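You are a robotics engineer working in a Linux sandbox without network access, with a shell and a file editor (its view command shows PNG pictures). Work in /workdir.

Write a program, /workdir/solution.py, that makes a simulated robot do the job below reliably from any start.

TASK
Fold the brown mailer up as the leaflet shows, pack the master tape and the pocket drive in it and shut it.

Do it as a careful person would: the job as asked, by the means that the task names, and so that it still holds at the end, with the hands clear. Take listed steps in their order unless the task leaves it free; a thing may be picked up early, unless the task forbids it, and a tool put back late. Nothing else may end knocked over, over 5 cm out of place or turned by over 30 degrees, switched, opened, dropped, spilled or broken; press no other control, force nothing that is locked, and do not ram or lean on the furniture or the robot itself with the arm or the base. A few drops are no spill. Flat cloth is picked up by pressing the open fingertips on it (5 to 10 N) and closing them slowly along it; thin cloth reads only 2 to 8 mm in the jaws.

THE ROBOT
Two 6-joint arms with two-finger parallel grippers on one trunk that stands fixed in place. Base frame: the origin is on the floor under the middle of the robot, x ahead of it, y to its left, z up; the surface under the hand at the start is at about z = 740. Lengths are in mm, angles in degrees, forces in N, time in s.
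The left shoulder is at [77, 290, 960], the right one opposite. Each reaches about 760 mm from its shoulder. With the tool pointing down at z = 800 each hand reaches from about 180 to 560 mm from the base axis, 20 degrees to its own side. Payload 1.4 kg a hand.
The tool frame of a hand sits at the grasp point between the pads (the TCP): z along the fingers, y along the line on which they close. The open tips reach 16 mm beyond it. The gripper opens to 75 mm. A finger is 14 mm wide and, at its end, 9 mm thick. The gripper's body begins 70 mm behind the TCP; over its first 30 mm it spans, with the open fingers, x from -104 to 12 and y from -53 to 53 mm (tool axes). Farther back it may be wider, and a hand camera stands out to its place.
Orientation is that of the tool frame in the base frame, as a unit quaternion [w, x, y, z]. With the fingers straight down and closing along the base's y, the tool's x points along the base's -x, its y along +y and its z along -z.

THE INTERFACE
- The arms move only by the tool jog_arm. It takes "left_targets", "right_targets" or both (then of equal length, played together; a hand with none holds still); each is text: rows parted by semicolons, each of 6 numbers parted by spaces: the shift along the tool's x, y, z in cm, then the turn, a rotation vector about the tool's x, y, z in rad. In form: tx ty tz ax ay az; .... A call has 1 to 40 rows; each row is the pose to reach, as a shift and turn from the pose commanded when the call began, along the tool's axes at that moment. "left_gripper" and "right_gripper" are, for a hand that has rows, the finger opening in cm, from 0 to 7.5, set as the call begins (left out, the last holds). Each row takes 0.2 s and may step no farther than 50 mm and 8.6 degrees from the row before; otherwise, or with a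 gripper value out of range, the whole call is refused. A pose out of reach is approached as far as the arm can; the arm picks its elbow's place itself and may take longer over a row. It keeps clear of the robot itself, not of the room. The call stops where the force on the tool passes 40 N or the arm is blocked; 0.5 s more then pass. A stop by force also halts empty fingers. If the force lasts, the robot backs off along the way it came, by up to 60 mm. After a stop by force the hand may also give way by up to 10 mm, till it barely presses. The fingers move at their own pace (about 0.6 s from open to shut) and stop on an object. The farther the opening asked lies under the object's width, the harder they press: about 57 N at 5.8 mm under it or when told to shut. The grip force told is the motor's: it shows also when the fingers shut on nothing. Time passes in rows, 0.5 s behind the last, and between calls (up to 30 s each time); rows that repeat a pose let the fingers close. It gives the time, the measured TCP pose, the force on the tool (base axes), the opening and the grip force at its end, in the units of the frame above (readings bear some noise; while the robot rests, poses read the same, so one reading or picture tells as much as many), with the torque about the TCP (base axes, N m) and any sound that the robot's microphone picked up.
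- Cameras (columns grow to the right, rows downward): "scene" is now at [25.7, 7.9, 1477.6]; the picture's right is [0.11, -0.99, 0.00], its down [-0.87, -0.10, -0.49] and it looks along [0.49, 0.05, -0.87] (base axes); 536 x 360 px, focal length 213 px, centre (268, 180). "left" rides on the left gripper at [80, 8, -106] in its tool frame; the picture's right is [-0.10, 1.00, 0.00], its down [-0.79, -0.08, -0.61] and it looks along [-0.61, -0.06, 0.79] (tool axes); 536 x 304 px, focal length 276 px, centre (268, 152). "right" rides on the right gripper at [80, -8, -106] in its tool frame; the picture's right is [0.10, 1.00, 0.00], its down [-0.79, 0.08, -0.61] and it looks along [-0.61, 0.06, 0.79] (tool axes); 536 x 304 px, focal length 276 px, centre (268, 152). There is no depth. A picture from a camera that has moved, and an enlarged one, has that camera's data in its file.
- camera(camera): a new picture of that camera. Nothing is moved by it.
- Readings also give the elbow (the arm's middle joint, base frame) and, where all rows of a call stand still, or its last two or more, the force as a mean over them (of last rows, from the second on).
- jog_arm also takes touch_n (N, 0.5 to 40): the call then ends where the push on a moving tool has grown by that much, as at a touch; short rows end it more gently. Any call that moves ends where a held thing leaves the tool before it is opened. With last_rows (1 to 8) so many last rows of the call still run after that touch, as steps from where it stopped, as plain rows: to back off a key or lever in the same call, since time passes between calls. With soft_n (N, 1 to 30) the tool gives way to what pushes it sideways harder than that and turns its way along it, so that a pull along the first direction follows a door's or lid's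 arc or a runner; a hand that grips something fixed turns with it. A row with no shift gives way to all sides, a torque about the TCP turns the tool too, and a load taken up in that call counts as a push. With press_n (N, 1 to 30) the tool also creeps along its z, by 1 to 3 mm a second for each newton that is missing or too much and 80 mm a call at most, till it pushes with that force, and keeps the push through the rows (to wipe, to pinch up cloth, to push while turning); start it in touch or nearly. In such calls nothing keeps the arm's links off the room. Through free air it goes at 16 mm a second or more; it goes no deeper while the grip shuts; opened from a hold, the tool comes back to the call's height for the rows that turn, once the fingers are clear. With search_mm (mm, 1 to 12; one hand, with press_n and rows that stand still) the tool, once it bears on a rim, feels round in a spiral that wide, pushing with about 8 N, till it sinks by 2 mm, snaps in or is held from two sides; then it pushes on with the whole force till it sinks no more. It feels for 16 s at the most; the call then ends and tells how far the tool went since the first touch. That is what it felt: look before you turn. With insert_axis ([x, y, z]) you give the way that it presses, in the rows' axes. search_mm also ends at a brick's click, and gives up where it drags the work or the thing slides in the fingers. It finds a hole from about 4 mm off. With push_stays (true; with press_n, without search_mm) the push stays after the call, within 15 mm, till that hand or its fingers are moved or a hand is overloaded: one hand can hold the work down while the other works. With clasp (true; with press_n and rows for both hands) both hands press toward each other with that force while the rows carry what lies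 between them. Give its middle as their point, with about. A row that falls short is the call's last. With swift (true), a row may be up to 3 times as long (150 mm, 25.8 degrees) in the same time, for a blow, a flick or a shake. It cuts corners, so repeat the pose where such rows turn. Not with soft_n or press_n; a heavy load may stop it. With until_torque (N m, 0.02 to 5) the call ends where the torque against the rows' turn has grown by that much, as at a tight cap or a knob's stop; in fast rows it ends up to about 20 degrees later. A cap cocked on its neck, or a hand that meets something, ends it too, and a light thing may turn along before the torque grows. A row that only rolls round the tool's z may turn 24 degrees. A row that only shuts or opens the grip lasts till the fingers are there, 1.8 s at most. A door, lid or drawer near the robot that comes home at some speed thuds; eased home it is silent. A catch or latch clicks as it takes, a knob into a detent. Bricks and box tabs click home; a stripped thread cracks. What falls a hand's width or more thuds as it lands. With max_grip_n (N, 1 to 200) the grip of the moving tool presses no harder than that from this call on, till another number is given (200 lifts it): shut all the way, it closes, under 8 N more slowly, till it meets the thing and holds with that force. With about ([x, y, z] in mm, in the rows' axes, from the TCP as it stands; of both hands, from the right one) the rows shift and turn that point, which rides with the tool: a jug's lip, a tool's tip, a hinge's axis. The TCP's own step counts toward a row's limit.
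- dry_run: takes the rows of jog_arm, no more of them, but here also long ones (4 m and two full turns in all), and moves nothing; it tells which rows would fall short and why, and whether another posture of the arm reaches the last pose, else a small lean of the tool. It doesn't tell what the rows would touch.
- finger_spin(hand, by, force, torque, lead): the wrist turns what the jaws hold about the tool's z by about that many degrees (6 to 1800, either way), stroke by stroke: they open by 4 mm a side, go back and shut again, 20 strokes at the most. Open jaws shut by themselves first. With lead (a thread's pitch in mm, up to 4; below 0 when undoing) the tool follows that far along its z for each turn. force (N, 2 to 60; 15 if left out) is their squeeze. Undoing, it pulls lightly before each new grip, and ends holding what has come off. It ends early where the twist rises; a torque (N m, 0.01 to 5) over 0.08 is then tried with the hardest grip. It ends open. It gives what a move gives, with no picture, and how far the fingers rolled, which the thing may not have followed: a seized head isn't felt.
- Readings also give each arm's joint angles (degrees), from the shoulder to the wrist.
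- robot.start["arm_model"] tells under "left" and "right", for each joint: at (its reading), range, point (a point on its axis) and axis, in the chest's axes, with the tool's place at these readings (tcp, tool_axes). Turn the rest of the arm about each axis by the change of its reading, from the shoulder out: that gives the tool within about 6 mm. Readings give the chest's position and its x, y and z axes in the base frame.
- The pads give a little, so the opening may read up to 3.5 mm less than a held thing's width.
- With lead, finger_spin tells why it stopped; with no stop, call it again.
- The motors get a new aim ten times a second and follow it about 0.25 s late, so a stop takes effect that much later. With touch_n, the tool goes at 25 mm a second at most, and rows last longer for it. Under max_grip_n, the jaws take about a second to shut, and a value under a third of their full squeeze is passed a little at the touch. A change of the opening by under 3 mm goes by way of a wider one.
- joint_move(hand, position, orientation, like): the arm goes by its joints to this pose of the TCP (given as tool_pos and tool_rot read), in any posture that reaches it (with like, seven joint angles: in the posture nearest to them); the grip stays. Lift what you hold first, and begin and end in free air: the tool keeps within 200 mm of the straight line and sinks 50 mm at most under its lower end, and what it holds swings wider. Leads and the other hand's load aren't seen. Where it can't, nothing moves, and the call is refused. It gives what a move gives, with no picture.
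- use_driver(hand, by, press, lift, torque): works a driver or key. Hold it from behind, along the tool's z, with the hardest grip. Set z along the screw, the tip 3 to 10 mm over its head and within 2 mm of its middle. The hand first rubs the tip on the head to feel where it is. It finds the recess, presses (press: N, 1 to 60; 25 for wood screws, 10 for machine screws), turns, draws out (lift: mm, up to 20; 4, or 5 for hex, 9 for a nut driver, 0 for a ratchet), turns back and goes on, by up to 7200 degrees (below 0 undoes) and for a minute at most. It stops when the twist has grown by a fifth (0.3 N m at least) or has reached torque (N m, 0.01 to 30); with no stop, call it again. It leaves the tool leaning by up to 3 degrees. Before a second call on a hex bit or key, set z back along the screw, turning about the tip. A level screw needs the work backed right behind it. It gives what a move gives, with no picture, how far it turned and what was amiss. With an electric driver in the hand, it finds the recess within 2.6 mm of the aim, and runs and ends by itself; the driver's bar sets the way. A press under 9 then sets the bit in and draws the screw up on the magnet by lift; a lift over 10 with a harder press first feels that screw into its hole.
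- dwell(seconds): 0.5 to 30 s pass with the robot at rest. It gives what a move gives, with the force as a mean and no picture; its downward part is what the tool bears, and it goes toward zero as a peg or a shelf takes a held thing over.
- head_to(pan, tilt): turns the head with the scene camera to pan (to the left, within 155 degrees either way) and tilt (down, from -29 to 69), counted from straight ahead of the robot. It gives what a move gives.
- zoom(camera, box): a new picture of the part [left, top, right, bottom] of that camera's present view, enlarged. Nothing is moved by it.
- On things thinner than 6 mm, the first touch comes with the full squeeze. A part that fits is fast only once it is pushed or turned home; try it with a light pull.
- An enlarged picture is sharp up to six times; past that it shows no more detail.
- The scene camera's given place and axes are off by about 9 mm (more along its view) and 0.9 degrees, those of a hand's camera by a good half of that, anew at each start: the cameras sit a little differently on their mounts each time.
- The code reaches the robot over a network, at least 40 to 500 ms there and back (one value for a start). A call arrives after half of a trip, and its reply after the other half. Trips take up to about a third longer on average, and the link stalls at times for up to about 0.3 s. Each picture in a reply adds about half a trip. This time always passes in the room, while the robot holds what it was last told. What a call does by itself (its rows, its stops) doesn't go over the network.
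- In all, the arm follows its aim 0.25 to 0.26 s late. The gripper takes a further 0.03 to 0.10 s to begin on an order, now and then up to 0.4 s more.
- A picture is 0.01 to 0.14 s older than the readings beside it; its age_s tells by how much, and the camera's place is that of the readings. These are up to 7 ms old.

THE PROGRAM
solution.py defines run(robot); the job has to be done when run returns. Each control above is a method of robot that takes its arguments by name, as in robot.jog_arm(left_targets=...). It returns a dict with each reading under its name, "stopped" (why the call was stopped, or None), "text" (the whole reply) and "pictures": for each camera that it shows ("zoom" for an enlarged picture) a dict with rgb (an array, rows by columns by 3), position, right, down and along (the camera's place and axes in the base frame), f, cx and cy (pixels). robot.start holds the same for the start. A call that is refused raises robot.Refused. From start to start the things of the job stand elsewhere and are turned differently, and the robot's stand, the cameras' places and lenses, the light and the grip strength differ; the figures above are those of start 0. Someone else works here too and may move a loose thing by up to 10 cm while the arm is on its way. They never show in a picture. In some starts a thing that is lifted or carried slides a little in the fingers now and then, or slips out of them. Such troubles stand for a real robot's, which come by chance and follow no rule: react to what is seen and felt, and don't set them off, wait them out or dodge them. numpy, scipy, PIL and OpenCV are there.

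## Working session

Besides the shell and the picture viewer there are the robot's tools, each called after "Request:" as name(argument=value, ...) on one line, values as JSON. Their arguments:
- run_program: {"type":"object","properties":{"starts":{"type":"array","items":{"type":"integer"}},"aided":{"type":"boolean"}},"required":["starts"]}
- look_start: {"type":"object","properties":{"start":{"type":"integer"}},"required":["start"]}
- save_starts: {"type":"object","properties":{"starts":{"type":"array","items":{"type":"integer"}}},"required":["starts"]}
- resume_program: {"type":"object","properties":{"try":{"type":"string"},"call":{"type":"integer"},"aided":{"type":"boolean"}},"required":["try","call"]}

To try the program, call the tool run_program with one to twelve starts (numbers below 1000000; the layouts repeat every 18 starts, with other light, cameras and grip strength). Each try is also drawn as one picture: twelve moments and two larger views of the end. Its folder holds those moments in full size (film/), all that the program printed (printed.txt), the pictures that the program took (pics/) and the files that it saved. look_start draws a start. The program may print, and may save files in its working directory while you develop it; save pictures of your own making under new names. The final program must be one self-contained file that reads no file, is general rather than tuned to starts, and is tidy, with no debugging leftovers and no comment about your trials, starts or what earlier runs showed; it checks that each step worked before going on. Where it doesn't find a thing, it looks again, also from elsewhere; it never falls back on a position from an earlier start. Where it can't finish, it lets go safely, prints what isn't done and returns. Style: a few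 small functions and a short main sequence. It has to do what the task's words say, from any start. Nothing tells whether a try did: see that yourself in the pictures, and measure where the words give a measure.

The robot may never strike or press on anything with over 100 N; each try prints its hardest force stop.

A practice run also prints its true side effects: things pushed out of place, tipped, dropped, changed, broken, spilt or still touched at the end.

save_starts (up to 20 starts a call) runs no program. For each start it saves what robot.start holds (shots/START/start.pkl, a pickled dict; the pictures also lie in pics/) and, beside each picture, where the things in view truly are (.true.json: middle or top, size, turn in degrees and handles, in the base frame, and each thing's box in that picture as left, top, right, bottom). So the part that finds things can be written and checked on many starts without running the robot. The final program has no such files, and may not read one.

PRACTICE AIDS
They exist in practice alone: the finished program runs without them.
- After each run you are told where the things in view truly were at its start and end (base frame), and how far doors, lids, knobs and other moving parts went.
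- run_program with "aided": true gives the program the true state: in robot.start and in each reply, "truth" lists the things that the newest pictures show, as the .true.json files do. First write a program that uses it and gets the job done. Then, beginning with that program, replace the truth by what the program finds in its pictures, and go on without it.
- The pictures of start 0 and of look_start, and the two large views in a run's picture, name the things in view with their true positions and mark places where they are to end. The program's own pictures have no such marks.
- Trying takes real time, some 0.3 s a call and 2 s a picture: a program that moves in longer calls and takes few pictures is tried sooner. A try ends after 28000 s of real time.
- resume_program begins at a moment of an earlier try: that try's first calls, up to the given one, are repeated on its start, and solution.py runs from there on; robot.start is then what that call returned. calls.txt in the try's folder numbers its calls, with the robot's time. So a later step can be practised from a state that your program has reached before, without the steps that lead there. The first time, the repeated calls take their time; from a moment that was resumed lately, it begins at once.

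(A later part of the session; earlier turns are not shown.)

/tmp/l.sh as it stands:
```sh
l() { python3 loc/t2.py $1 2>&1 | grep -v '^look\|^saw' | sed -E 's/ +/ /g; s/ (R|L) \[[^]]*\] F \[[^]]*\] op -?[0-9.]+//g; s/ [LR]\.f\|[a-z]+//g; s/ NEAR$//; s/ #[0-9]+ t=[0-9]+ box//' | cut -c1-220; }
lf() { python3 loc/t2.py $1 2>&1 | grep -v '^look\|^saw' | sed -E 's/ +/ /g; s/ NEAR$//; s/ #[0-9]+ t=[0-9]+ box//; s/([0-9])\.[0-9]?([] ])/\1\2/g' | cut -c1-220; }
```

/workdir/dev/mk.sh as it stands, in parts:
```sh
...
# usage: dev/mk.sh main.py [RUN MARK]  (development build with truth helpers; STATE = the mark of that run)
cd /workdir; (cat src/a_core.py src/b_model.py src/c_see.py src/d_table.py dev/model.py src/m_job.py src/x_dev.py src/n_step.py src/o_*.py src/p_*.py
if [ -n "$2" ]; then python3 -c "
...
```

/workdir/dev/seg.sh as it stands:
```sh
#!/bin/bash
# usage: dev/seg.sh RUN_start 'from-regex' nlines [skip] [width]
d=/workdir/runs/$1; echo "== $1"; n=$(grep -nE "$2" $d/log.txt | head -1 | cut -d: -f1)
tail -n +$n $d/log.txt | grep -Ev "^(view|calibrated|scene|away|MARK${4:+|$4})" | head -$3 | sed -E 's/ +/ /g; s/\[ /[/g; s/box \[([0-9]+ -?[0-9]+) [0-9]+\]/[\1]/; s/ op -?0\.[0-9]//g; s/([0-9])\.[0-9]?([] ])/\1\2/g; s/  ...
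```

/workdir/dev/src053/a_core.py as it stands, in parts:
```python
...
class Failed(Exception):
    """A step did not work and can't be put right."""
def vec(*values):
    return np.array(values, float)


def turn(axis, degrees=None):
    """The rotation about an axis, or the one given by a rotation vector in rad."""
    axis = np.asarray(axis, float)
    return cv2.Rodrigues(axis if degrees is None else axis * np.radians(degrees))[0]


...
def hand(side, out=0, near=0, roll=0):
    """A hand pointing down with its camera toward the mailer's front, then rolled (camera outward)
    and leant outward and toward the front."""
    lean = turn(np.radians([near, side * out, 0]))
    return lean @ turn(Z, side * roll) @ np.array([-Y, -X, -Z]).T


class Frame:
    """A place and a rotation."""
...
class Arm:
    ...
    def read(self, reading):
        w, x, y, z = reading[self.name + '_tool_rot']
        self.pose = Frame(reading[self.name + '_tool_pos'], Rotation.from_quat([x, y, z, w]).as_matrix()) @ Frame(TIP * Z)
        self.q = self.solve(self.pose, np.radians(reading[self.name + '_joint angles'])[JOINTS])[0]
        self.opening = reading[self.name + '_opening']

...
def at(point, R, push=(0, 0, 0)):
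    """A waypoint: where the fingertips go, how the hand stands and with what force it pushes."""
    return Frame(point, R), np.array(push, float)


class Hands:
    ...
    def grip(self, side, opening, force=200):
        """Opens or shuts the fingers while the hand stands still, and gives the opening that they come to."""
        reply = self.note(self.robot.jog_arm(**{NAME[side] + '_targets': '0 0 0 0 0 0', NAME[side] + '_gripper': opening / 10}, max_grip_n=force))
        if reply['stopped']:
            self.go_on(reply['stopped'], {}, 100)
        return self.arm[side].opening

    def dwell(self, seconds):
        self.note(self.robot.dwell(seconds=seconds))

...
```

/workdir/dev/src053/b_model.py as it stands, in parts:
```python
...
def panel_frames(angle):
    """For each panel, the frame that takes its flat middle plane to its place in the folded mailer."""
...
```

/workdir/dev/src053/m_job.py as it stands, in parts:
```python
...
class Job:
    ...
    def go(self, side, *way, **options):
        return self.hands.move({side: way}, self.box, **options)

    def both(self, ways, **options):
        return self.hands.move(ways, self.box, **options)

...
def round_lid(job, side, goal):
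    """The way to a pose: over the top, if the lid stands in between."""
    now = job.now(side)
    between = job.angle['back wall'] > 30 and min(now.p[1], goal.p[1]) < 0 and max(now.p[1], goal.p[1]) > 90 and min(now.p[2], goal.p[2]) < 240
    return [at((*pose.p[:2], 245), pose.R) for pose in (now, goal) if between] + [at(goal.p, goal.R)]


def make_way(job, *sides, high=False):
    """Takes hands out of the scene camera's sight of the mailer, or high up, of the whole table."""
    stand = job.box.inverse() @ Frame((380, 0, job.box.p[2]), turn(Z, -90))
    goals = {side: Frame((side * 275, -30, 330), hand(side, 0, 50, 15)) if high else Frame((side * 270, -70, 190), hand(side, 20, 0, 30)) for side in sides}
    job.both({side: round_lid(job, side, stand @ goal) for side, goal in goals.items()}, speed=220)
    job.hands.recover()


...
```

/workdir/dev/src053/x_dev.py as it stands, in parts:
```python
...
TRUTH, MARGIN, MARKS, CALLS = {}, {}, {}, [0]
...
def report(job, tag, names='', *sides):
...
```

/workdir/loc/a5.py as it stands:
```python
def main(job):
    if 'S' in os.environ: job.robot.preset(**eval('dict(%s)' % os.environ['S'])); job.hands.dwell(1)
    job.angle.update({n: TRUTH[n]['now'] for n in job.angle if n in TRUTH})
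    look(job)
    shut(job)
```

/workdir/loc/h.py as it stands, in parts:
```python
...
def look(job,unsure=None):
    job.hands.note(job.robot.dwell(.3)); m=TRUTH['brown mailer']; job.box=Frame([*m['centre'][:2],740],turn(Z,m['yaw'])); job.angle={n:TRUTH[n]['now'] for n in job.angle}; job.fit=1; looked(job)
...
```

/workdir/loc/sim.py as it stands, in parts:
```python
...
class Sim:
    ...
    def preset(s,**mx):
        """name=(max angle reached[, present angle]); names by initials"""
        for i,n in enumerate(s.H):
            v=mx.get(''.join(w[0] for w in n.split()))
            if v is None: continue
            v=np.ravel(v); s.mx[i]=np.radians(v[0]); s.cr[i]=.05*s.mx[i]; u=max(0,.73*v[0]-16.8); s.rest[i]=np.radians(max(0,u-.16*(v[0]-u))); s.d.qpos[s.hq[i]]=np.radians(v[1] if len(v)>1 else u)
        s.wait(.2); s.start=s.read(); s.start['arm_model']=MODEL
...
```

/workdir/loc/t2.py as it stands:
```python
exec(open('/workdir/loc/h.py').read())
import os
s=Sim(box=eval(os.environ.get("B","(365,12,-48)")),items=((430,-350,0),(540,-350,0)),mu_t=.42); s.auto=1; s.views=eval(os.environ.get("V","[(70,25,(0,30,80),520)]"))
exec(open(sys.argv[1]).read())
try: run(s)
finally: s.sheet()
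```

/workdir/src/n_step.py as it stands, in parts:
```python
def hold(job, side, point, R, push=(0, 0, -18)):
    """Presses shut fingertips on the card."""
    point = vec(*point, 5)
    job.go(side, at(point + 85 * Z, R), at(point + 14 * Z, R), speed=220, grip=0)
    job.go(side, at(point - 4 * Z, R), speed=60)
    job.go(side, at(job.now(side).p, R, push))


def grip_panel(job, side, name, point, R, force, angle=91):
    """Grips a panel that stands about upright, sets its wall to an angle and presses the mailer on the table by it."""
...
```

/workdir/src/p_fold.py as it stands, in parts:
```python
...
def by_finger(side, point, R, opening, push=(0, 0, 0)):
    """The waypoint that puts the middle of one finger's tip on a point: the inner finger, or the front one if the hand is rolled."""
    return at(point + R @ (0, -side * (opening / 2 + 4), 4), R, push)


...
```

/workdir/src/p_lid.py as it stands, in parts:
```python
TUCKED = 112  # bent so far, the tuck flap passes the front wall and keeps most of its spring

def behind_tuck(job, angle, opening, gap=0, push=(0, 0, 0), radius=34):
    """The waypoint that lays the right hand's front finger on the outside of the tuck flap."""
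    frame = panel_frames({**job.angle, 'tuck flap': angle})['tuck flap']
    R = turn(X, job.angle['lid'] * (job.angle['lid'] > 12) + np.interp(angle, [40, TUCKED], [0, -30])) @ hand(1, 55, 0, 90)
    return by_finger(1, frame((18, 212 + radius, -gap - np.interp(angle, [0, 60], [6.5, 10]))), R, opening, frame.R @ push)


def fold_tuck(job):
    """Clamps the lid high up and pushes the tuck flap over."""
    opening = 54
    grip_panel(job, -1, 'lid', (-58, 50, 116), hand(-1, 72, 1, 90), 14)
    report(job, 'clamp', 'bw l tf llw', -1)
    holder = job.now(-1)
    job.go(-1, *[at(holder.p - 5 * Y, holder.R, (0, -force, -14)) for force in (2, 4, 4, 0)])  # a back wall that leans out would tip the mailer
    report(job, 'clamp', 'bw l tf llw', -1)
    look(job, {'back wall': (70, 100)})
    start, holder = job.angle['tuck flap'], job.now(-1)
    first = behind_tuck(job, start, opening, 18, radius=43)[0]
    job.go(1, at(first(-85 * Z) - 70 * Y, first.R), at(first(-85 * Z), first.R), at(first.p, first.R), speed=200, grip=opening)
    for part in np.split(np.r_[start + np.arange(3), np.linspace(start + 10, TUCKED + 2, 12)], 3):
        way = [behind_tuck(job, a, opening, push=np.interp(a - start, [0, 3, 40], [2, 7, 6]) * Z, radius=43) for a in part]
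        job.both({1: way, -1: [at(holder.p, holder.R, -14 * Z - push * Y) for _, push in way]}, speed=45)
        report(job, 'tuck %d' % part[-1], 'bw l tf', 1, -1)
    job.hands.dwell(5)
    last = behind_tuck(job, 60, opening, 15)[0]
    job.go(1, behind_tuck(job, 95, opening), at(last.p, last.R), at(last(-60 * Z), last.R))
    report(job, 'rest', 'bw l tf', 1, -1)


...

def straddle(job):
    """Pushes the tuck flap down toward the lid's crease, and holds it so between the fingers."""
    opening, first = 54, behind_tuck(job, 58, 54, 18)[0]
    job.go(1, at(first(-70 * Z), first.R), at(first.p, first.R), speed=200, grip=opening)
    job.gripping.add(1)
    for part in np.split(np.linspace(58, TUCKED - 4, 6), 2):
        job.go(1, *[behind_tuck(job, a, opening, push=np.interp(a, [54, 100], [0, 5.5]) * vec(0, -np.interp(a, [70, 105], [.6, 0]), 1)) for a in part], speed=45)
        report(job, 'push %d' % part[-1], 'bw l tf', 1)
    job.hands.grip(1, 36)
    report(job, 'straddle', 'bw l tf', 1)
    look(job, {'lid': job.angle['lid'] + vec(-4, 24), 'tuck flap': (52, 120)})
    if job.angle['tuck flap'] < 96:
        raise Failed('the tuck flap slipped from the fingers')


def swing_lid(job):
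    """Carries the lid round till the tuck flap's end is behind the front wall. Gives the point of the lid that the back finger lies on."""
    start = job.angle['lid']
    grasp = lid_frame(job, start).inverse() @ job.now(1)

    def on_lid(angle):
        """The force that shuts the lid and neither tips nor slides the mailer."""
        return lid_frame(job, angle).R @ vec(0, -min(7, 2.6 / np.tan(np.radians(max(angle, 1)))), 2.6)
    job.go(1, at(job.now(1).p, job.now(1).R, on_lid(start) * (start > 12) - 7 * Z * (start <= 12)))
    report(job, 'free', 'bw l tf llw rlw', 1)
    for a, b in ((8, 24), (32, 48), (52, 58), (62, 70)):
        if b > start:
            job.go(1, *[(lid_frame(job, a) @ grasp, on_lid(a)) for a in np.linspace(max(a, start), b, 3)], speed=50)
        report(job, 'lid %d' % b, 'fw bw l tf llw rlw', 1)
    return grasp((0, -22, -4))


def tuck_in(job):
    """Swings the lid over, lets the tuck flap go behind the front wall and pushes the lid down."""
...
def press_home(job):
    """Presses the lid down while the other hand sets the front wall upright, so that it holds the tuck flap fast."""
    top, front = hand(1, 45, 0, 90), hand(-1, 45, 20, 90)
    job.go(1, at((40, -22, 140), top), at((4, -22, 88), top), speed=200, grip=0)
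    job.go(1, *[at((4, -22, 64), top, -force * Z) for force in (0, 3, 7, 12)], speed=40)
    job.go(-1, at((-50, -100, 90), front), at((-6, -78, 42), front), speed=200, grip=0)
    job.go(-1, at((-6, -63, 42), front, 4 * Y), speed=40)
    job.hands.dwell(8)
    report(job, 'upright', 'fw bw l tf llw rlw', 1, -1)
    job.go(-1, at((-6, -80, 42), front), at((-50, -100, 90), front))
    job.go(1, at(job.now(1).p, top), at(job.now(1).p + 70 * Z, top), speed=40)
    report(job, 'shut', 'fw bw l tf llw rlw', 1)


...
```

```bash
cd /workdir; dev/seg.sh 053_start26 '^MARK packed' 60 '^(saw)' 175; grep '^look' runs/053_start26/log.txt | sed -E 's/.*(#[0-9]+) fit ([0-9.]+).*err (\[[^]]*\]).*/\1 \3/' | tr -s ' ' | tr '\n' ' '
```

```text
== 053_start26
clamp #386 [377 27] -90/3 bw=82 l=14 tf=0 llw=-0 L [-59 60 115 ] F [-0 -1 -13] op 2.2
look #387 fit 0.96 box [386 20 740] -91 err [9 -6] -1 tilt 3 fw=87(86) bw=84(82) l=10(14) llw=-5(-0) 
tuck 19 #389 [379 28] -92/12 bw=82 l=28 tf=31 R [14 68 191] F [1 -5 -0] op 53 L [-57 65 111] F [-2 3 -12] op 2 LIMIT {'trail left': 14.5}
tuck 68 #390 [379 28] -92/12 bw=82 l=28 tf=69 R [19 44 167] F [-0 -2 -3] op 54 L [-56 65 111] F [-2 -0 -12] op 2 LIMIT {'trail left': 13.8}
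tuck 117 #391 [379 28] -92/14 bw=82? l=30 tf=107 R [20 44 129] F [-1 1 -5] op 54 L [-55 65 111] F [-3 -5 -12] op 2.3
rest #393 [377 28] -91/12 bw=82 l=26 tf=62 R [62 67 221] F [0 0 1] op 53 L [-55 63 112] F [-2 -5 -12] op 2.3
look #399 fit 0.93 box [389 20 740] -92 err [7 -6] -0 tilt 0 fw=84(86?) bw=84(82?) l=12(14?) tf=58(62) 
held #404 [381 26] -92/0 bw=82 l=14 tf=62? llw=0 rlw=0? L [-24 -56 48 ] F [0 -0 -16] op 2.2
look #405 fit 0.92 box [387 20 740] -92 err [6 -5] -0 tilt 0 fw=84(86) bw=84(82) l=12(14) tf=58(62?) 
wing 20 #407 [380 26] -93/3 bw=82? l=17 tf=62? llw=0? rlw=26 R [106 54 94] F [-0 -2 0] op 51 L [-23 -56 47] F [0 -0 -16] op 2.2
wing 77 #408 [380 26] -93/4 bw=82? l=7 tf=62? llw=0? rlw=81 R [79 37 96] F [-1 0 1] op 52 L [-23 -56 47] F [0 -0 -16] op 2.2
wing 135 #409 [381 26] -92/0 bw=82 l=5 tf=61 llw=0? rlw=151 R [43 70 109] F [-2 1 -0] op 51 L [-23 -55 47] F [-0 -0 -16] op 2.2
pinch #411 [381 26] -92/0 bw=82 l=6 tf=51 llw=0? rlw=169 R [43 58 107] F [0 -0 0] op 8 L [-23 -55 47] F [-0 -0 -16] op 2.2
rest #413 [381 26] -92/0 bw=82 l=6? tf=51? llw=0? rlw=100 R [146 53 119 ] F [0 0 0] op 51 L [-23 -55 47] F [-0 -0 -16] op 2.2
look #419 fit 0.86 box [386 19 740] -92 err [6 -7] -0 tilt 0 fw=84(85?) bw=82(82?) l=11(6?) tf=59(51) rlw=99(100) 
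held #424 [381 27] -92/0 bw=82 l=10 tf=51? llw=0? rlw=100 R [23 -54 49] F [0 -0 -15] op 2.4
look #425 fit 0.88 box [387 19 740] -92 err [6 -7] -0 tilt 0 fw=84(85) bw=82(82) l=12(10) tf=58(51?) rlw=99(100) 
wing 21 #427 [381 27] -92/3 bw=82? l=10? tf=51? llw=25 rlw=100 L [-106 56 97 ] F [1 -2 -0] op 52 R [22 -56 49] F [0 -0 -15] op 2.4
wing 78 #428 [380 27] -92/4 bw=82? l=8 tf=51? llw=85 rlw=100? L [-77 42 98] F [1 0 1] op 52 R [22 -56 49] F [-0 -0 -15] op 2.4
wing 135 #429 [381 27] -92/0 bw=82 l=5 tf=51 llw=147 rlw=100? L [-42 67 109] F [1 1 -0] op 52 R [22 -56 49] F [-0 -0 -15] op 2.4
STOPPED stopped in row 1 (left hand): the held thing left the tool; the commanded pose is now the measured one
pinch #432 [381 27] -91/0 bw=82? l=6 tf=44 llw=168 rlw=100? L [-43 56 105 ] F [-0 0 0] op 9 R [23 -57 46] F [0 -0 -15] op 2.4
rest #434 [381 27] -91/0 bw=83 l=6? tf=44? llw=99 rlw=100 L [-144 57 123] F [-0 -0 0] op 52 R [23 -57 46] F [0 -0 -15] op 2.4
look #442 fit 0.89 box [384 9 740] -89 err [6 -6] -0 tilt 0 fw=83(85?) bw=84(83?) l=10(6?) tf=55(44?) rlw=100(100) llw=96(98) 
carried #448 [380 29] -90/1 L [-25 -51 39] F [-0 -0 0] op 2.3
look #454 fit 0.88 box [387 21 740] -90 err [7 -7] -0 tilt 0 fw=87(89?) bw=84(82?) l=9(10?) tf=57(50) rlw=99(100) llw=98(98) 
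push 77 #456 [380 29] -90/0 bw=84 l=24 tf=63 R [22 59 153] F [-0 0 -3] op 53.9
push 108 #457 [380 29] -90/0 bw=85 l=29 tf=62 R [21 48 141] F [-1 1 -5] op 54.0
straddle #458 [380 29] -90/0 bw=84 l=27 tf=62 R [20 44 145 ] F [-2 2 -6] op 36.4
free #459 [380 29] -90/0 bw=85 l=30 tf=62 llw=98 rlw=100 R [22 39 141] F [-0 0 -6] op 36.3
lid 24 #460 [379 28] -90/0 fw=89 bw=91 l=44 tf=62 llw=98 rlw=99 R [31 16 117] F [0 -0 -2] op 35.8
lid 48 #461 [373 27] -92/0 fw=89 bw=91 l=64 tf=62 llw=98 rlw=99 R [29 -8 106 ] F [-0 -0 -1] op 36.0
lid 58 #462 [371 27] -93/0 fw=89 bw=91 l=76 tf=62 llw=98 rlw=99 R [28 -18 93] F [0 -0 -0] op 36.0
lid 70 #463 [372 30] -93/0 fw=89 bw=91 l=85 tf=52 llw=98 rlw=99 R [25 -23 86] F [-2 0 -3] op 36.0
firm #464 [372 30] -93/0 fw=89 bw=91 l=85 tf=51 llw=98 rlw=99 R [25 -23 86] F [0 -0 -4] op 35.7
open #465 [368 30] -94/0 fw=90 bw=91 l=85 tf=47 llw=98 rlw=99 R [23 -22 86] F [0 -2 -3] op 47.3
let go #466 [346 25] -97/0 fw=90 bw=91 l=85 tf=48 llw=98 rlw=99 R [27 -41 77] F [-0 -0 -2] op 47.5
home #467 [345 24] -97/0 fw=90 bw=91 l=85 tf=48 llw=98 rlw=99 R [29 -42 72] F [-1 -1 -9] op 47.2
upright #470 [373 8] -104/0 fw=91 bw=91? l=86 tf=46 llw=98 rlw=99 R [36 -23 71] F [-3 -3 -9] op 47 L [-46 -48 62 ] F [7 8 -11]
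shut #472 [370 10] -103/0 fw=91 bw=91? l=53 tf=51 llw=98 rlw=99 R [21 -43 149] F [1 -0 1] op 47.8
look #475 fit 0.79 box [377 2 740] -103 err [7 -7] -0 tilt 0 fw=87(91?) bw=93(91?) l=50(53?) tf=88(51?) rlw=100(99) llw=98(98) 
push 96 #477 [371 10] -103/0 bw=91 l=71 tf=58 R [17 -18 113] F [-1 1 -2] op 53.3
push 108 #478 [388 8] -98/0 bw=91 l=73 tf=58 R [21 1 109] F [-1 1 -1] op 53.3
straddle #479 [394 7] -96/0 bw=91 l=70 tf=58 R [20 1 109] F [-1 1 -1] op 36.0
free #480 [394 6] -96/0 bw=91 l=78 tf=58 llw=98 rlw=99 R [31 -7 93] F [-1 1 -2] op 35.7
lid 24 #480 [394 6] -96/0 fw=91 bw=91 l=78 tf=58 llw=98 rlw=99 R [31 -7 93] F [-1 1 -2] op 35.7
lid 48 #480 [394 6] -96/0 fw=91 bw=91 l=78 tf=58 llw=98 rlw=99 R [31 -7 93] F [-1 1 -2] op 35.7
lid 58 #481 [400 6] -94/0 fw=91 bw=91 l=78 tf=59 llw=98 rlw=99 R [33 -13 82] F [-1 1 -1] op 35.7
lid 70 #482 [400 6] -94/0 fw=91 bw=91 l=84 tf=62 llw=98 rlw=99 R [32 -18 70] F [0 0 -0] op 35.7
firm #483 [400 6] -94/0 fw=91 bw=91 l=85 tf=58 llw=98 rlw=99 R [36 -23 61] F [0 -0 -3] op 35.8
open #484 [400 5] -94/0 fw=91 bw=91 l=86 tf=56 llw=98 rlw=99 R [41 -38 63] F [1 -1 1 ] op 47.9
let go #485 [401 5] -93/0 fw=91 bw=91 l=84 tf=56 llw=98 rlw=99 R [40 -42 70] F [0 -0 -0 ] op 47.7
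home #486 [400 5] -94/0 fw=91 bw=91 l=86 tf=48 llw=98 rlw=99 R [39 -43 75] F [-2 -1 -9] op 47.7
upright #489 [400 5] -94/0 fw=91 bw=91? l=86 tf=45 llw=98 rlw=99 R [39 -44 74] F [-2 -1 -9 ] op 47 L [-46 -36 64] F [0 1 -1]
shut #491 [403 15] -96/0 fw=91 bw=91? l=53 tf=50 llw=98 rlw=99 R [23 -40 158] F [1 0 1] op 47.8
look #494 fit 0.91 box [409 7 740] -96 err [6 -7] -0 tilt 0 fw=82(91?) bw=93(91?) l=52(53?) tf=84(50) rlw=101(99) llw=99(98) 
push 93 #496 [406 15] -95/0 bw=91 l=70 tf=60 R [19 -15 117] F [-1 1 -2 ] op 53.7
push 108 #497 [423 15] -90/0 bw=91 l=72 tf=60 R [21 4 112 ] F [-0 0 -1] op 53.7
straddle #498 [428 14] -89/0 bw=91 l=70 tf=60 R [21 3 111] F [-0 1 -1] op 35.8
free #499 [428 14] -89/0 bw=91 l=77 tf=60 llw=98 rlw=99 R [29 -5 94] F [0 0 -0] op 35.9
#34 [ 5.2 -6.2] #46 [ 5.3 -6.1] #58 [ 5.4 -6.1] #67 [ 6.4 -7.7] #73 [ 6.9 -7.4] #84 [ 6.9 -7.4] #94 [ 7. -7.4] #98 [ 6.9 -7.8] #105 [ 7.2 -7.6] #112 [ 7.6 -7.4] #124 [ 6.9 -6.9] #136 [ 6.7 -7.9] #155 [ 7. -7.8] #174 [ 6.8 -8. ] #180 [ 6.7 -7. ] #187 [ 6.7 -6.9] #214 [ 6.5 -8.3] #224 [ 7.2 -8.7] #231 [ 6.7 -8.6] #332 [ 7. -8.8] #344 [ 7. -9.] #363 [ 7.4 -9. ] #380 [ 7.3 -8.8] #387 [ 9. -6.3] #399 [ 7.2 -6.9] #405 [ 6.5 -5.8] #419 [ 6.8 -7.1] #425 [ 6.6 -7.5] #442 [ 6.5 -6.6] #454 [ 7.1 -7.1] #475 [ 7.5 -7.9] #494 [ 6.6 -7.4] #513 [ 6.3 -7.3] 
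```

```bash
cd /workdir; for s in 18 19 21 22 24 28 32 35 120 26 34; do echo -n "$s: "; grep -E '^(clamp|tuck |rest)' runs/053_start$s/log.txt | tail -n +1 | awk '/^clamp/{p=1;n=0} p&&n<5{print;n++}' | sed -E 's/ +/ /g; s/#[0-9]+ t=[0-9]+ box \[[^]]*\] -?[0-9]+//; s/ [RL] \[.*//; s/llw=[-0-9?]+//' | tr '\n' '|'; echo; done
```

```text
18: clamp /0 bw=85 l=6 tf=0 |tuck 19 /0 bw=85 l=9 tf=24|tuck 68 /0 bw=85 l=9 tf=64|tuck 117 /0 bw=85 l=8 tf=123|rest /0 bw=85 l=8 tf=72|
19: clamp /0 bw=84 l=7 tf=0 |tuck 21 /1 bw=84 l=12 tf=30|tuck 69 /1 bw=84 l=10 tf=76|tuck 117 /0 bw=84 l=9 tf=128|rest /0 bw=84 l=9 tf=76|
21: clamp /0 bw=86 l=4 tf=-1 |tuck 21 /2 bw=85 l=10 tf=23|tuck 69 /0 bw=85 l=8 tf=66|tuck 117 /0 bw=85 l=7 tf=124|rest /0 bw=86 l=6 tf=73|
22: clamp /0 bw=83 l=7 tf=-0 |tuck 21 /4 bw=83 l=13 tf=26|tuck 69 /2 bw=83 l=11 tf=67|tuck 117 /0 bw=83 l=8 tf=120|rest /0 bw=83 l=7 tf=70|
24: clamp /0 bw=85 l=6 tf=-0 |tuck 20 /3 bw=85 l=11 tf=23|tuck 68 /0 bw=85 l=7 tf=64|tuck 117 /0 bw=85 l=7 tf=121|rest /0 bw=85 l=7 tf=71|
28: clamp /0 bw=85 l=6 tf=0 |tuck 18 /1 bw=85 l=9 tf=24|tuck 67 /0 bw=85 l=8 tf=62|tuck 117 /0 bw=85 l=8 tf=125|rest /0 bw=85 l=7 tf=73|
32: clamp /0 bw=85 l=6 tf=-0 |tuck 18 /0 bw=85 l=9 tf=25|tuck 67 /0 bw=85 l=9 tf=65|tuck 117 /0 bw=85 l=8 tf=122|rest /0 bw=85 l=8 tf=71|
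35: clamp /0 bw=86 l=4 tf=-0 |tuck 19 /2 bw=86 l=9 tf=24|tuck 68 /0 bw=86 l=6 tf=63|tuck 117 /0 bw=86 l=6 tf=125|rest /0 bw=86 l=5 tf=73|
120: clamp /0 bw=82 l=8 tf=-0 |tuck 20 /2 bw=82 l=12 tf=21|tuck 68 /0 bw=82 l=10 tf=54|tuck 117 /0 bw=82 l=10 tf=111|rest /0 bw=82 l=10 tf=65|
26: clamp /3 bw=82 l=14 tf=0 |tuck 19 /12 bw=82 l=28 tf=31|tuck 68 /12 bw=82 l=28 tf=69|tuck 117 /14 bw=82? l=30 tf=107|rest /12 bw=82 l=26 tf=62|
34: 
```

```bash
cd /workdir; python3 - <<'EOF'
p='src/p_lid.py'; s=open(p).read()
old=s[s.index('def behind_tuck'):s.index('def fold_tuck')]
new='''def behind_tuck(job, angle, gap=0, push=(0, 0, 0), radius=43, give=0):
    """The waypoint that lays the right hand's front finger on the outside of the tuck flap, when the lid gives way by so many degrees."""
    frame = panel_frames({**job.angle, 'tuck flap': angle, 'lid': job.angle['lid'] + give})['tuck flap']
    R = turn(X, job.angle['lid'] * (job.angle['lid'] > 12) + np.interp(angle, [40, TUCKED], [0, -30])) @ hand(1, 55, 0, 90)
    return by_finger(1, frame((18, 212 + radius, -gap - np.interp(angle, [0, 60], [6.5, 10]))), R, 54, frame.R @ push)


'''
s=s.replace(old,new)
s=s.replace('''    opening = 54
    grip_panel(job, -1, 'lid', (-58''','''    grip_panel(job, -1, 'lid', (-58''')
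s=s.replace("behind_tuck(job, start, opening, 18, radius=43)[0]","behind_tuck(job, start, 18)[0]")
s=s.replace("at(first.p, first.R), speed=200, grip=opening)\n    for part in np.split(np.r_[start + np.arange(3), np.linspace(start + 10, TUCKED + 2, 12)], 3):","at(first.p, first.R), speed=200, grip=54)\n    for part in np.split(np.r_[start + np.arange(3), np.linspace(start + 10, TUCKED + 4, 12)], 3):")
s=s.replace("behind_tuck(job, a, opening, push=np.interp(a - start, [0, 3, 40], [2, 7, 6]) * Z, radius=43)","behind_tuck(job, a, push=np.interp(a - start, [0, 3, 40], [2, 7, 6]) * Z)")
s=s.replace("last = behind_tuck(job, 60, opening, 15)[0]\n    job.go(1, behind_tuck(job, 95, opening),","last = behind_tuck(job, 60, 15, radius=34)[0]\n    job.go(1, behind_tuck(job, 95, radius=34),")
old=s[s.index('def straddle'):s.index('def swing_lid')]
new='''def straddle(job):
    """Pushes the tuck flap down toward the lid's crease, and pinches it so against the wings."""
    def on_tuck(angle):
        push = np.interp(angle, [54, 80], [0, 5.5]) * vec(0, -np.interp(angle, [70, 105], [.6, 0]), 1)
        give = np.interp(angle, [56, 70, 110], [0, 7, 4]) * np.interp(job.angle['lid'], [15, 45], [1, -1])
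        return behind_tuck(job, angle, 0, push, np.interp(angle, [56, 110], [42, 36]), give)
    first = behind_tuck(job, 56, 18)[0]
    job.go(1, at(first(-70 * Z), first.R), at(first.p, first.R), speed=200, grip=54)
    job.gripping.add(1)
    for k, part in enumerate(np.split(np.linspace(56, TUCKED - 2, 8), 2)):
        job.go(1, *map(on_tuck, part), speed=45)
        report(job, 'push %d' % (k + 1), 'bw l tf', 1)
    job.hands.grip(1, 32, 10)
    report(job, 'straddle', 'bw l tf', 1)
    look(job, {'lid': job.angle['lid'] + vec(-8, 24), 'tuck flap': (52, 120)})
    if job.angle['tuck flap'] < 96:
        raise Failed('the tuck flap slipped from the fingers')


'''
s=s.replace(old,new)
s=s.replace('''    straddle(job)
    spot, opening''','''    if job.angle['lid'] > 25:  # pushed toward the crease of a lid that hangs so low, the mailer would slide away
        hold(job, -1, (-81, -30, 63), hand(-1, 45, 0, 90), -14 * Z)
    straddle(job)
    spot, opening''')
open(p,'w').write(s)
p='src/n_step.py'; s=open(p).read()
s=s.replace('''    point = vec(*point, 5)
''','''    point = vec(*point, 3)[:3] + 2 * Z
''')
open(p,'w').write(s)
EOF
grep -n "behind_tuck" src/p_lid.py
cat > /tmp/c2.py <<'EOF'
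MORE=[(dy,0,1.,dict(tf=(115,tf),l=(88,l),bw=(146,89))) for dy in (0,6,-6) for tf,l in ((52,48),(58,53))]+[(7,0,1.,dict(tf=(112,52),l=(40,12))),(0,0,1.,dict(tf=(112,52),l=(40,12))),(0,0,1.,dict(tf=(112,52))),(10,0,1.,dict(tf=(108,48),bw=(146,82)))]
EOF
CODE=/tmp/c2.py python3 loc/b1.py
```

```text
6:def behind_tuck(job, angle, gap=0, push=(0, 0, 0), radius=43, give=0):
22:    first = behind_tuck(job, start, 18)[0]
25:        way = [behind_tuck(job, a, push=np.interp(a - start, [0, 3, 40], [2, 7, 6]) * Z) for a in part]
29:    last = behind_tuck(job, 60, 15, radius=34)[0]
30:    job.go(1, behind_tuck(job, 95, radius=34), at(last.p, last.R), at(last(-60 * Z), last.R))
70:        return behind_tuck(job, angle, 0, push, np.interp(angle, [56, 110], [42, 36]), give)
71:    first = behind_tuck(job, 56, 18)[0]
  0   0 1.0 89/48/52 | push1 84/50/76 | push2 84/59/74 | straddle 84/58/72 | FAILED moved 37
  0   0 1.0 89/50/58 | push1 84/49/79 | push2 84/58/76 | straddle 84/58/73 | FAILED moved 36
  6   0 1.0 89/48/52 | push1 84/48/80 | push2 84/60/73 | straddle 84/58/71 | FAILED moved 43
  6   0 1.0 89/50/58 | push1 84/48/83 | push2 84/59/74 | straddle 84/58/72 | FAILED moved 42
 -6   0 1.0 89/48/52 | push1 86/49/73 | push2 84/59/75 | straddle 84/58/72 | FAILED moved 30
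 -6   0 1.0 89/50/58 | push1 85/51/74 | push2 84/59/86 | straddle 84/59/76 | FAILED moved 26
  7   0 1.0 85/12/52 | push1 84/20/92 | push2 84/27/107 T3 | straddle 84/29/115 T7 | lid24 84/21/115 | lid58 89/42/115 | lid70 90/55/115 | tucked 89/47/59 moved 7
  0   0 1.0 85/12/52 | push1 84/19/93 | push2 84/22/111 | straddle 84/22/115 | lid24 84/24/115 | lid58 91/49/115 | lid70 91/62/115 | tucked 90/92/87 moved 4
  0   0 1.0 85/1/52 | push1 86/4/95 | push2 86/5/114 | straddle 85/5/115 | lid24 91/18/115 | lid58 91/54/115 | lid70 91/67/115 | tucked 91/92/88 moved 4
 10   0 1.0 83/1/48 | push1 85/3/87 | push2 85/3/105 | straddle 84/2/114 | lid24 91/26/109 | lid58 91/61/104 | lid70 89/70/98 | tucked 91/92/88 moved 12
```

```bash
cd /workdir; . /tmp/l.sh; cat > loc/a25.py <<'EOF'
def main(job):
    job.robot.preset(llw=(172, 99), rlw=(172, 99), tf=(115,52), l=(88,48), bw=(146,89)); job.hands.dwell(1)
    job.angle.update({n: TRUTH[n]['now'] for n in job.angle if n in TRUTH})
    look(job)
    tuck_in(job)
EOF
V="[(-90,0,(0,10,80),260),(0,80,(0,0,80),360)]" M=wings lf loc/a25.py
```

```text
push 1 [383 21 742] -88/0 bw=84 l=50 tf=76 R [ 19 -16 141] F [-0 2 -2] op 54 NEAR L.f|low L.f|lwt R.f|tf
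push 2 [412 27 742] -80/0 bw=84 l=59 tf=74 R [ 21 9 121] F [-0 1 -1] op 54 NEAR L.f|low L.f|lwt R.f|tf
straddle [419 28 742] -78/0 bw=84 l=58 tf=72 R [ 21 8 120] F [-0 1 -1] op 32 NEAR R.f|l R.f|tf
GAVE UP Failed the tuck flap slipped from the fingers
```

View /workdir/pics/s.png

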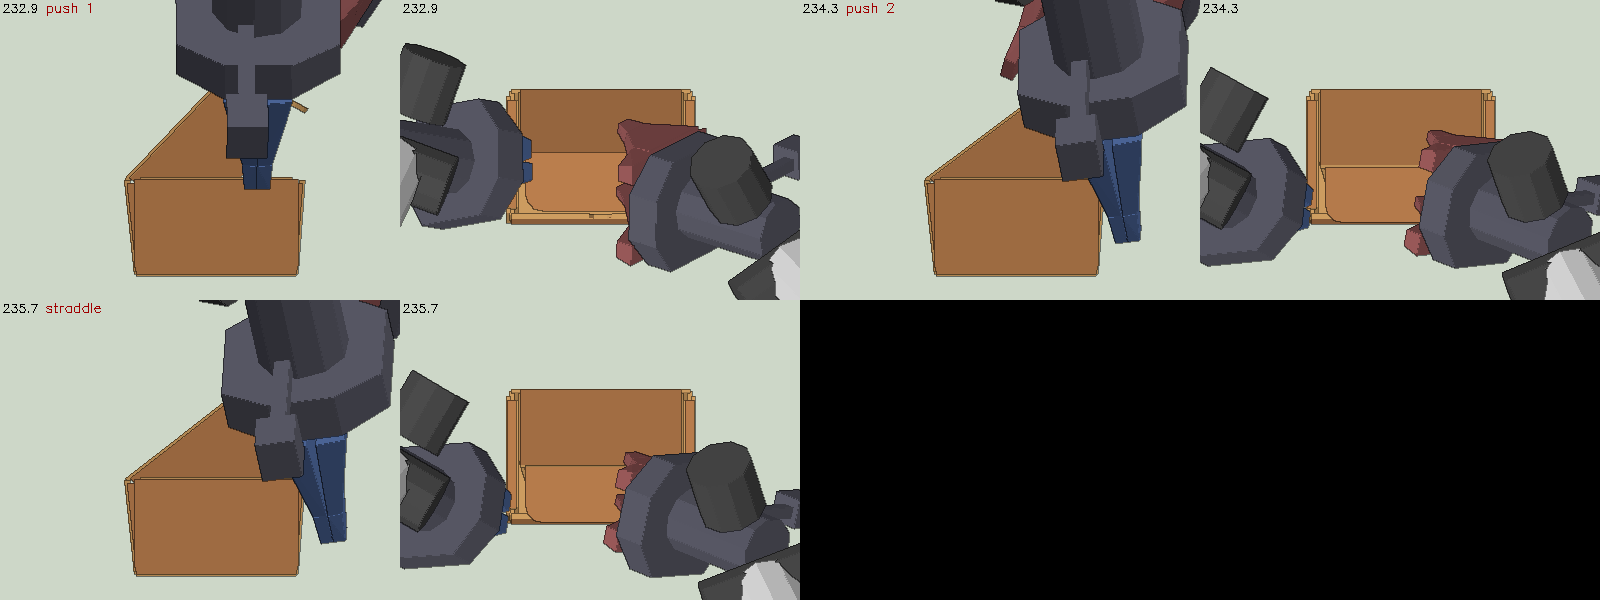

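```bash
cd /workdir; python3 - <<'EOF'
p='src/n_step.py'; s=open(p).read()
s=s.replace("    point = vec(*point, 3)[:3] + 2 * Z\n","    point = vec(*point, 5)\n")
open(p,'w').write(s)
p='src/p_lid.py'; s=open(p).read()
s=s.replace('''    if job.angle['lid'] > 25:  # pushed toward the crease of a lid that hangs so low, the mailer would slide away
        hold(job, -1, (-81, -30, 63), hand(-1, 45, 0, 90), -14 * Z)
''','')
open(p,'w').write(s)
EOF
cat > /tmp/c3.py <<'EOF'
MORE=[(dy,0,1.,dict(tf=(115,tf),l=(88,l),bw=(146,89))) for dy in (0,6,-6) for tf,l in ((52,48),(58,53))]+[(7,0,1.,dict(tf=(112,52),l=(40,12))),(0,0,1.,dict(tf=(112,52),l=(40,12))),(0,0,1.,dict(tf=(112,52))),(10,0,1.,dict(tf=(108,48),bw=(146,82)))]
def straddle(job):
    def on_tuck(angle):
        push = np.interp(angle, [54, 80], [0, 5.5]) * vec(0, -np.interp(angle, [70, 105], [.6, 0]), 1)
        give = np.interp(angle, [56, 70, 110], [0, 7, 4]) * np.interp(job.angle['lid'], [15, 45], [1, -.5])
        return behind_tuck(job, angle, 0, push, np.interp(angle, [56, 110], [42, 36]), give)
    R = hand(-1, 50, -15, 90)
    job.go(-1, *round_lid(job, -1, Frame((-90, 100, 120), R)), at((-8, 85, 52), R), at((-8, 64, 52), R), speed=200, grip=0)
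    first = behind_tuck(job, 56, 18)[0]
    job.go(1, at(first(-70 * Z), first.R), at(first.p, first.R), speed=200, grip=54)
    job.gripping.add(1)
    for k, part in enumerate(np.split(np.linspace(56, TUCKED - 2, 8), 2)):
        way = list(map(on_tuck, part))
        job.both({1: way, -1: [at((-8, 59, 52), R, -max(push[1], 0) * Y) for _, push in way]}, speed=45)
        report(job, 'push %d' % (k + 1), 'bw l tf', 1, -1)
    job.hands.grip(1, 32, 10)
    report(job, 'straddle', 'bw l tf', 1)
    now = job.now(1)
    job.both({1: [at(now.p, now.R, -3 * Z * (job.angle['lid'] < 25))], -1: [at((-8, 60, 52), R)]})
    job.go(-1, at((-8, 85, 52), R), at((-120, 100, 120), R), speed=200)
    look(job, {'lid': job.angle['lid'] + vec(-8, 24), 'tuck flap': (52, 120)})
    if job.angle['tuck flap'] < 96:
        raise Failed('the tuck flap slipped from the fingers')
EOF
CODE=/tmp/c3.py python3 loc/b1.py
```

```text
  0   0 1.0 89/48/52 | push1 89/47/90 | push2 87/58/110 | straddle 84/59/115 | lid24 84/60/114 | lid58 84/60/114 | lid70 87/69/112 | tucked 91/92/88 moved 10
  0   0 1.0 89/50/58 | push1 89/48/93 | push2 88/58/114 | straddle 84/59/115 | lid24 84/60/115 | lid58 84/60/115 | lid70 86/69/115 | tucked 91/92/88 moved 8
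  6   0 1.0 89/48/52 | push1 87/48/91 | push2 84/60/110 | straddle 84/60/115 | lid24 84/59/114 | lid58 84/59/114 | lid70 86/70/111 | tucked 91/92/88 moved 5
  6   0 1.0 89/50/58 | push1 87/49/93 | push2 85/60/113 | straddle 84/60/115 | lid24 84/61/115 | lid58 84/61/115 | lid70 86/70/115 | tucked 91/92/88 moved 5
 -6   0 1.0 89/48/52 | push1 90/46/89 | push2 88/58/109 | straddle 85/58/115 | lid24 85/59/113 | lid58 85/59/113 | lid70 89/68/111 | tucked 91/92/88 moved 16
 -6   0 1.0 89/50/58 | push1 90/47/92 | push2 89/57/113 | straddle 85/59/115 | lid24 85/60/115 | lid58 85/60/115 | lid70 88/68/115 | tucked 91/92/88 moved 15
  7   0 1.0 85/12/52 | push1 86/20/86 | push2 85/22/103 | straddle 84/22/113 | lid24 84/25/99 | lid58 91/54/96 | lid70 91/70/89 | tucked 89/48/52 moved 6
  0   0 1.0 85/12/52 | push1 87/21/86 | push2 87/22/103 | straddle 85/22/114 | lid24 85/24/111 | lid58 91/52/109 | lid70 91/66/108 | tucked 89/94/86 moved 10
  0   0 1.0 85/1/52 | push1 90/4/77 | push2 91/4/93 | straddle 91/4/95 | FAILED moved 16
 10   0 1.0 83/1/48 | push1 91/4/65 | push2 91/4/67 | straddle 91/3/62 | FAILED moved 5
```

```bash
cd /workdir; python3 - <<'EOF'
p='src/p_lid.py'; s=open(p).read()
old=s[s.index('def straddle'):s.index('def swing_lid')]
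new='''def straddle(job):
    """Pushes the tuck flap toward the lid's crease, and pinches it so against the wings.
    With a lid that hangs low the push would slide the mailer away, so then the left hand backs it."""
    low, backing, first = job.angle['lid'] > 25, hand(-1, 50, -15, 90), behind_tuck(job, 56, 18)[0]
    if low:
        job.go(-1, at((-120, 100, 120), backing), at((-8, 85, 52), backing), at((-8, 64, 52), backing), speed=200, grip=0)
    job.go(1, at(first(-70 * Z), first.R), at(first.p, first.R), speed=200, grip=54)
    job.gripping.add(1)
    for k, part in enumerate(np.split(np.linspace(56, TUCKED - 2, 8), 2)):
        way = [behind_tuck(job, a, 0, np.interp(a, [54, 80], [0, 5.5]) * vec(0, -np.interp(a, [70, 105], [.6, 0]), 1),
                           np.interp(a, [56, 110], [42, 36]), np.interp(a, [56, 70, 110], [0, 7, 4]) * (-.5 if low else 1)) for a in part]
        job.both({1: way, -1: [at((-8, 59, 52), backing, -push[1] * Y) for _, push in way]} if low else {1: way}, speed=45)
        report(job, 'push %d' % (k + 1), 'bw l tf', 1)
    job.hands.grip(1, 32, 10)
    report(job, 'straddle', 'bw l tf', 1)
    if low:
        job.both({1: [at(job.now(1).p, job.now(1).R)], -1: [at((-8, 60, 52), backing)]})
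        job.go(-1, at((-8, 85, 52), backing), at((-120, 100, 120), backing), speed=200)
        make_way(job, -1)
    look(job, {'lid': job.angle['lid'] + vec(-4, 24), 'tuck flap': (52, 120)})
    if job.angle['tuck flap'] < 96:
        raise Failed('the tuck flap slipped from the fingers')


'''
s=s.replace(old,new)
open(p,'w').write(s)
EOF
CODE=/tmp/c2.py python3 loc/b1.py; . /tmp/l.sh; M=wings S="llw=(172,99),rlw=(172,99),tf=(115,52),fw=(146,80)" lf loc/a5.py
```

```text
  0   0 1.0 89/48/52 | push1 89/47/90 | push2 87/59/110 | straddle 84/59/115 | lid24 84/60/110 | lid58 84/60/110 | lid70 88/69/107 | tucked 91/92/88 moved 10
  0   0 1.0 89/50/58 | push1 88/48/93 | push2 87/58/114 | straddle 84/59/115 | lid24 84/62/113 | lid58 84/62/113 | lid70 87/69/111 | tucked 91/92/88 moved 10
  6   0 1.0 89/48/52 | push1 87/48/91 | push2 84/60/110 | straddle 84/60/115 | lid24 84/60/109 | lid58 84/60/109 | lid70 87/70/105 | tucked 91/92/88 moved 5
  6   0 1.0 89/50/58 | push1 87/49/93 | push2 85/60/113 | straddle 84/60/115 | lid24 84/61/112 | lid58 84/61/112 | lid70 87/70/109 | tucked 91/92/88 moved 4
 -6   0 1.0 89/48/52 | push1 90/47/89 | push2 88/58/109 | straddle 85/58/115 | lid24 85/60/109 | lid58 85/60/109 | lid70 89/68/105 | tucked 91/92/88 moved 17
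 -6   0 1.0 89/50/58 | push1 89/48/92 | push2 88/58/113 | straddle 85/59/115 | lid24 85/61/113 | lid58 85/61/113 | lid70 88/68/111 | tucked 91/92/88 moved 15
  7   0 1.0 85/12/52 | push1 84/20/92 | push2 84/27/107 T3 | straddle 84/29/115 T7 | lid24 84/21/115 | lid58 89/42/115 | lid70 90/55/115 | tucked 89/47/59 moved 7
  0   0 1.0 85/12/52 | push1 84/19/93 | push2 84/22/111 | straddle 84/22/115 | lid24 84/24/115 | lid58 91/49/115 | lid70 91/62/115 | tucked 90/92/87 moved 4
  0   0 1.0 85/1/52 | push1 86/4/95 | push2 86/5/114 | straddle 85/5/115 | lid24 91/18/115 | lid58 91/54/115 | lid70 91/67/115 | tucked 91/92/88 moved 4
 10   0 1.0 83/1/48 | push1 85/3/87 | push2 85/3/105 | straddle 84/2/114 | lid24 91/26/109 | lid58 91/61/104 | lid70 89/70/98 | tucked 91/92/88 moved 12
push 1 [383 21 742] -88/0 bw=86 l=4 tf=96 R [ 18 52 159] F [ 0 0 -3] op 54 NEAR R.f|tf
push 2 [383 22 742] -88/0 bw=86 l=5 tf=114 R [ 18 51 141] F [-1 1 -5] op 54 NEAR R.f|tf
straddle [383 22 742] -88/0 bw=85 l=5 tf=115 R [ 18 46 146 ] F [-1 2 -6] op 35 NEAR R.f|l R.f|tf
free [383 22 742] -88/0 bw=85 l=5 tf=115 llw=99 rlw=99 R [ 18 46 146] F [-0 0 -7] op 35 NEAR R.f|l R.f|tf
lid 24 [383 21 742] -88/0 fw=84 bw=91 l=18 tf=115 llw=99 rlw=99 R [ 18 13 138] F [-0 0 -7] op 34 NEAR R.f|l R.f|tf
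lid 48 [383 21 742] -88/0 fw=84 bw=91 l=43 tf=115 llw=99 rlw=99 R [ 18 -14 117 ] F [-2 2 -6] op 33 NEAR R.f|l R.f|tf
lid 58 [384 22 742] -88/0 fw=84 bw=91 l=54 tf=115 llw=99 rlw=99 R [ 17 -23 103] F [-2 2 -5] op 33 NEAR R.f|l R.f|tf
lid 70 [385 23 742] -88/0 fw=84 bw=91 l=67 tf=115 llw=99 rlw=99 R [ 16 -29 86] F [-1 2 -4] op 32 NEAR R.f|l R.f|tf
firm [385 23 742] -88/0 fw=84 bw=91 l=68 tf=114 llw=99 rlw=99 R [ 17 -30 85] F [ 0 -0 -4] op 32 NEAR R.f|l R.f|tf
open [387 22 742] -87/0 fw=84 bw=87 l=73 tf=95 llw=99 rlw=99 R [ 17 -33 81] F [ 2 -1 -3] op 48 NEAR R.f|fw R.f|l R.f|tf
home [383 17 742] -87/0 fw=84 bw=91 l=92 tf=88 llw=99 rlw=99 R [ 23 -44 70] F [ 0 -1 -8] op 47 NEAR R.f|fw R.f|l
tucked [383 17 742] -87/0 fw=84 bw=91 l=92 tf=88 llw=99 rlw=99 R [ 23 -45 135] F [ 1 -0 1] op 48 NEAR R.f|l
upright [383 17 742] -87/0 fw=91 bw=89 l=94 tf=86 llw=99 rlw=99 R [ 7 -19 65] F [ -1 0 -13] op -0 L [ -4 -60 47] F [ 3 5 -5] op -0 NEAR L.body|plate:25 L.f|fw L.f|tf R.f|l
shut [383 17 742] -87/0 fw=89 bw=89 l=93 tf=86 llw=99 rlw=99 R [ 7 -21 130] F [ 1 -0 2] op -0 NEAR L.f|fw L.f|tf R.f|l
DONE
```

```bash
cd /workdir; python3 - <<'EOF'
p='src/p_lid.py'; s=open(p).read()
s=s.replace("at((40, -22, 140), top), at((4, -22, 88), top)","at((30, -22, 140), top), at((-12, -22, 88), top)")
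s=s.replace("at((4, -22, 64), top, -force * Z)","at((-12, -22, 64), top, -force * Z)")
s=s.replace("at((-50, -100, 90), front), at((-6, -78, 42), front)","at((-65, -95, 95), front), at((-20, -78, 44), front)")
s=s.replace("at((-6, -63, 42), front, 4 * Y)","at((-20, -63, 44), front, 4 * Y)")
s=s.replace("at((-6, -80, 42), front), at((-50, -100, 90), front)","at((-20, -80, 44), front), at((-65, -95, 95), front)")
open(p,'w').write(s)
EOF
. /tmp/l.sh; M=wings S="llw=(172,99),rlw=(172,99),tf=(115,52),fw=(146,80)" lf loc/a5.py | tail -4; cat /tmp/tp2.py; cat loc/a10.py; python3 /tmp/tp2.py
```

```text
tucked [383 17 742] -87/0 fw=84 bw=91 l=92 tf=88 llw=99 rlw=99 R [ 23 -45 135] F [ 1 -0 1] op 48 NEAR R.f|l
upright [383 17 742] -87/0 fw=91 bw=89 l=94 tf=86 llw=99 rlw=99 R [ -9 -19 65] F [ -1 0 -13] op -0 L [-18 -60 49] F [ 3 5 -5] op -0 NEAR L.f|fw L.f|tf R.f|l
shut [383 17 742] -87/0 fw=89 bw=89 l=93 tf=86 llw=99 rlw=99 R [ -8 -21 130] F [ 1 -0 2] op -0 NEAR L.f|fw L.f|tf R.f|l
DONE
def main(job):
    ims=[]
    for T in (3,15,16,1):
        vars(job.table).update(pickle.load(open('/workdir/runs/048_start%s/table.pkl' % T, 'rb')))
        for l in [l for l in open('/workdir/runs/048_start%s/log.txt' % T) if l.startswith('saw')][:2]:
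            job.table.forget(vec(*map(float,re.search(r'\[([^]]*)\]',l)[1].split())),85)
        print(T,[tray_place(job,s).p[:2] for s in (0,1,-1)], blank_place(job).p, blank_place(job).yaw)
        im=np.zeros(job.table.edge.shape+(3,),np.uint8); im[job.table.edge>0]=(120,120,120); im[job.table.taken]=(0,0,160)
        im=cv2.resize(im,None,fx=2,fy=2,interpolation=cv2.INTER_NEAREST)
        for side,c in ((0,(255,255,255)),(1,(0,255,0)),(-1,(255,200,0))):
            p=tray_place(job,side)
            pts=p(np.vstack([corners({'front wall': 90, 'back wall': 66}), WORKING_ROOM[side],(side*224,-27,0)]))
            for q in pts:
                u,v=((q-job.table.points[0,0])[:2]/CELL*2).astype(int); cv2.circle(im,(u,v),2,c,-1)
        im=cv2.rotate(im,cv2.ROTATE_90_COUNTERCLOCKWISE)[:,::-1]
        ims.append(im[100:-100])
    cv2.imwrite('/workdir/pics/t.png',np.vstack([np.hstack(ims[:2]),np.hstack(ims[2:])]))
def main(job):
    job.robot.preset(row=45,rwt=25,riw=20,low=45,lwt=25,liw=20,fw=(146,86),llw=int(os.environ.get('W',8))); job.angle.update({n: TRUTH[n]['now'] for n in job.angle if n in TRUTH}); look(job)
    for side in NAME:
        parts = side_parts(side)
        attempt(job, 'fold the %s wall' % NAME[side], lambda job: fold_side(job, side), lambda: sum(job.angle[part] for part in parts) > 245,
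                {'back wall': (56, 100), **dict.fromkeys(parts[:2], (2, 90))}, 1)
```

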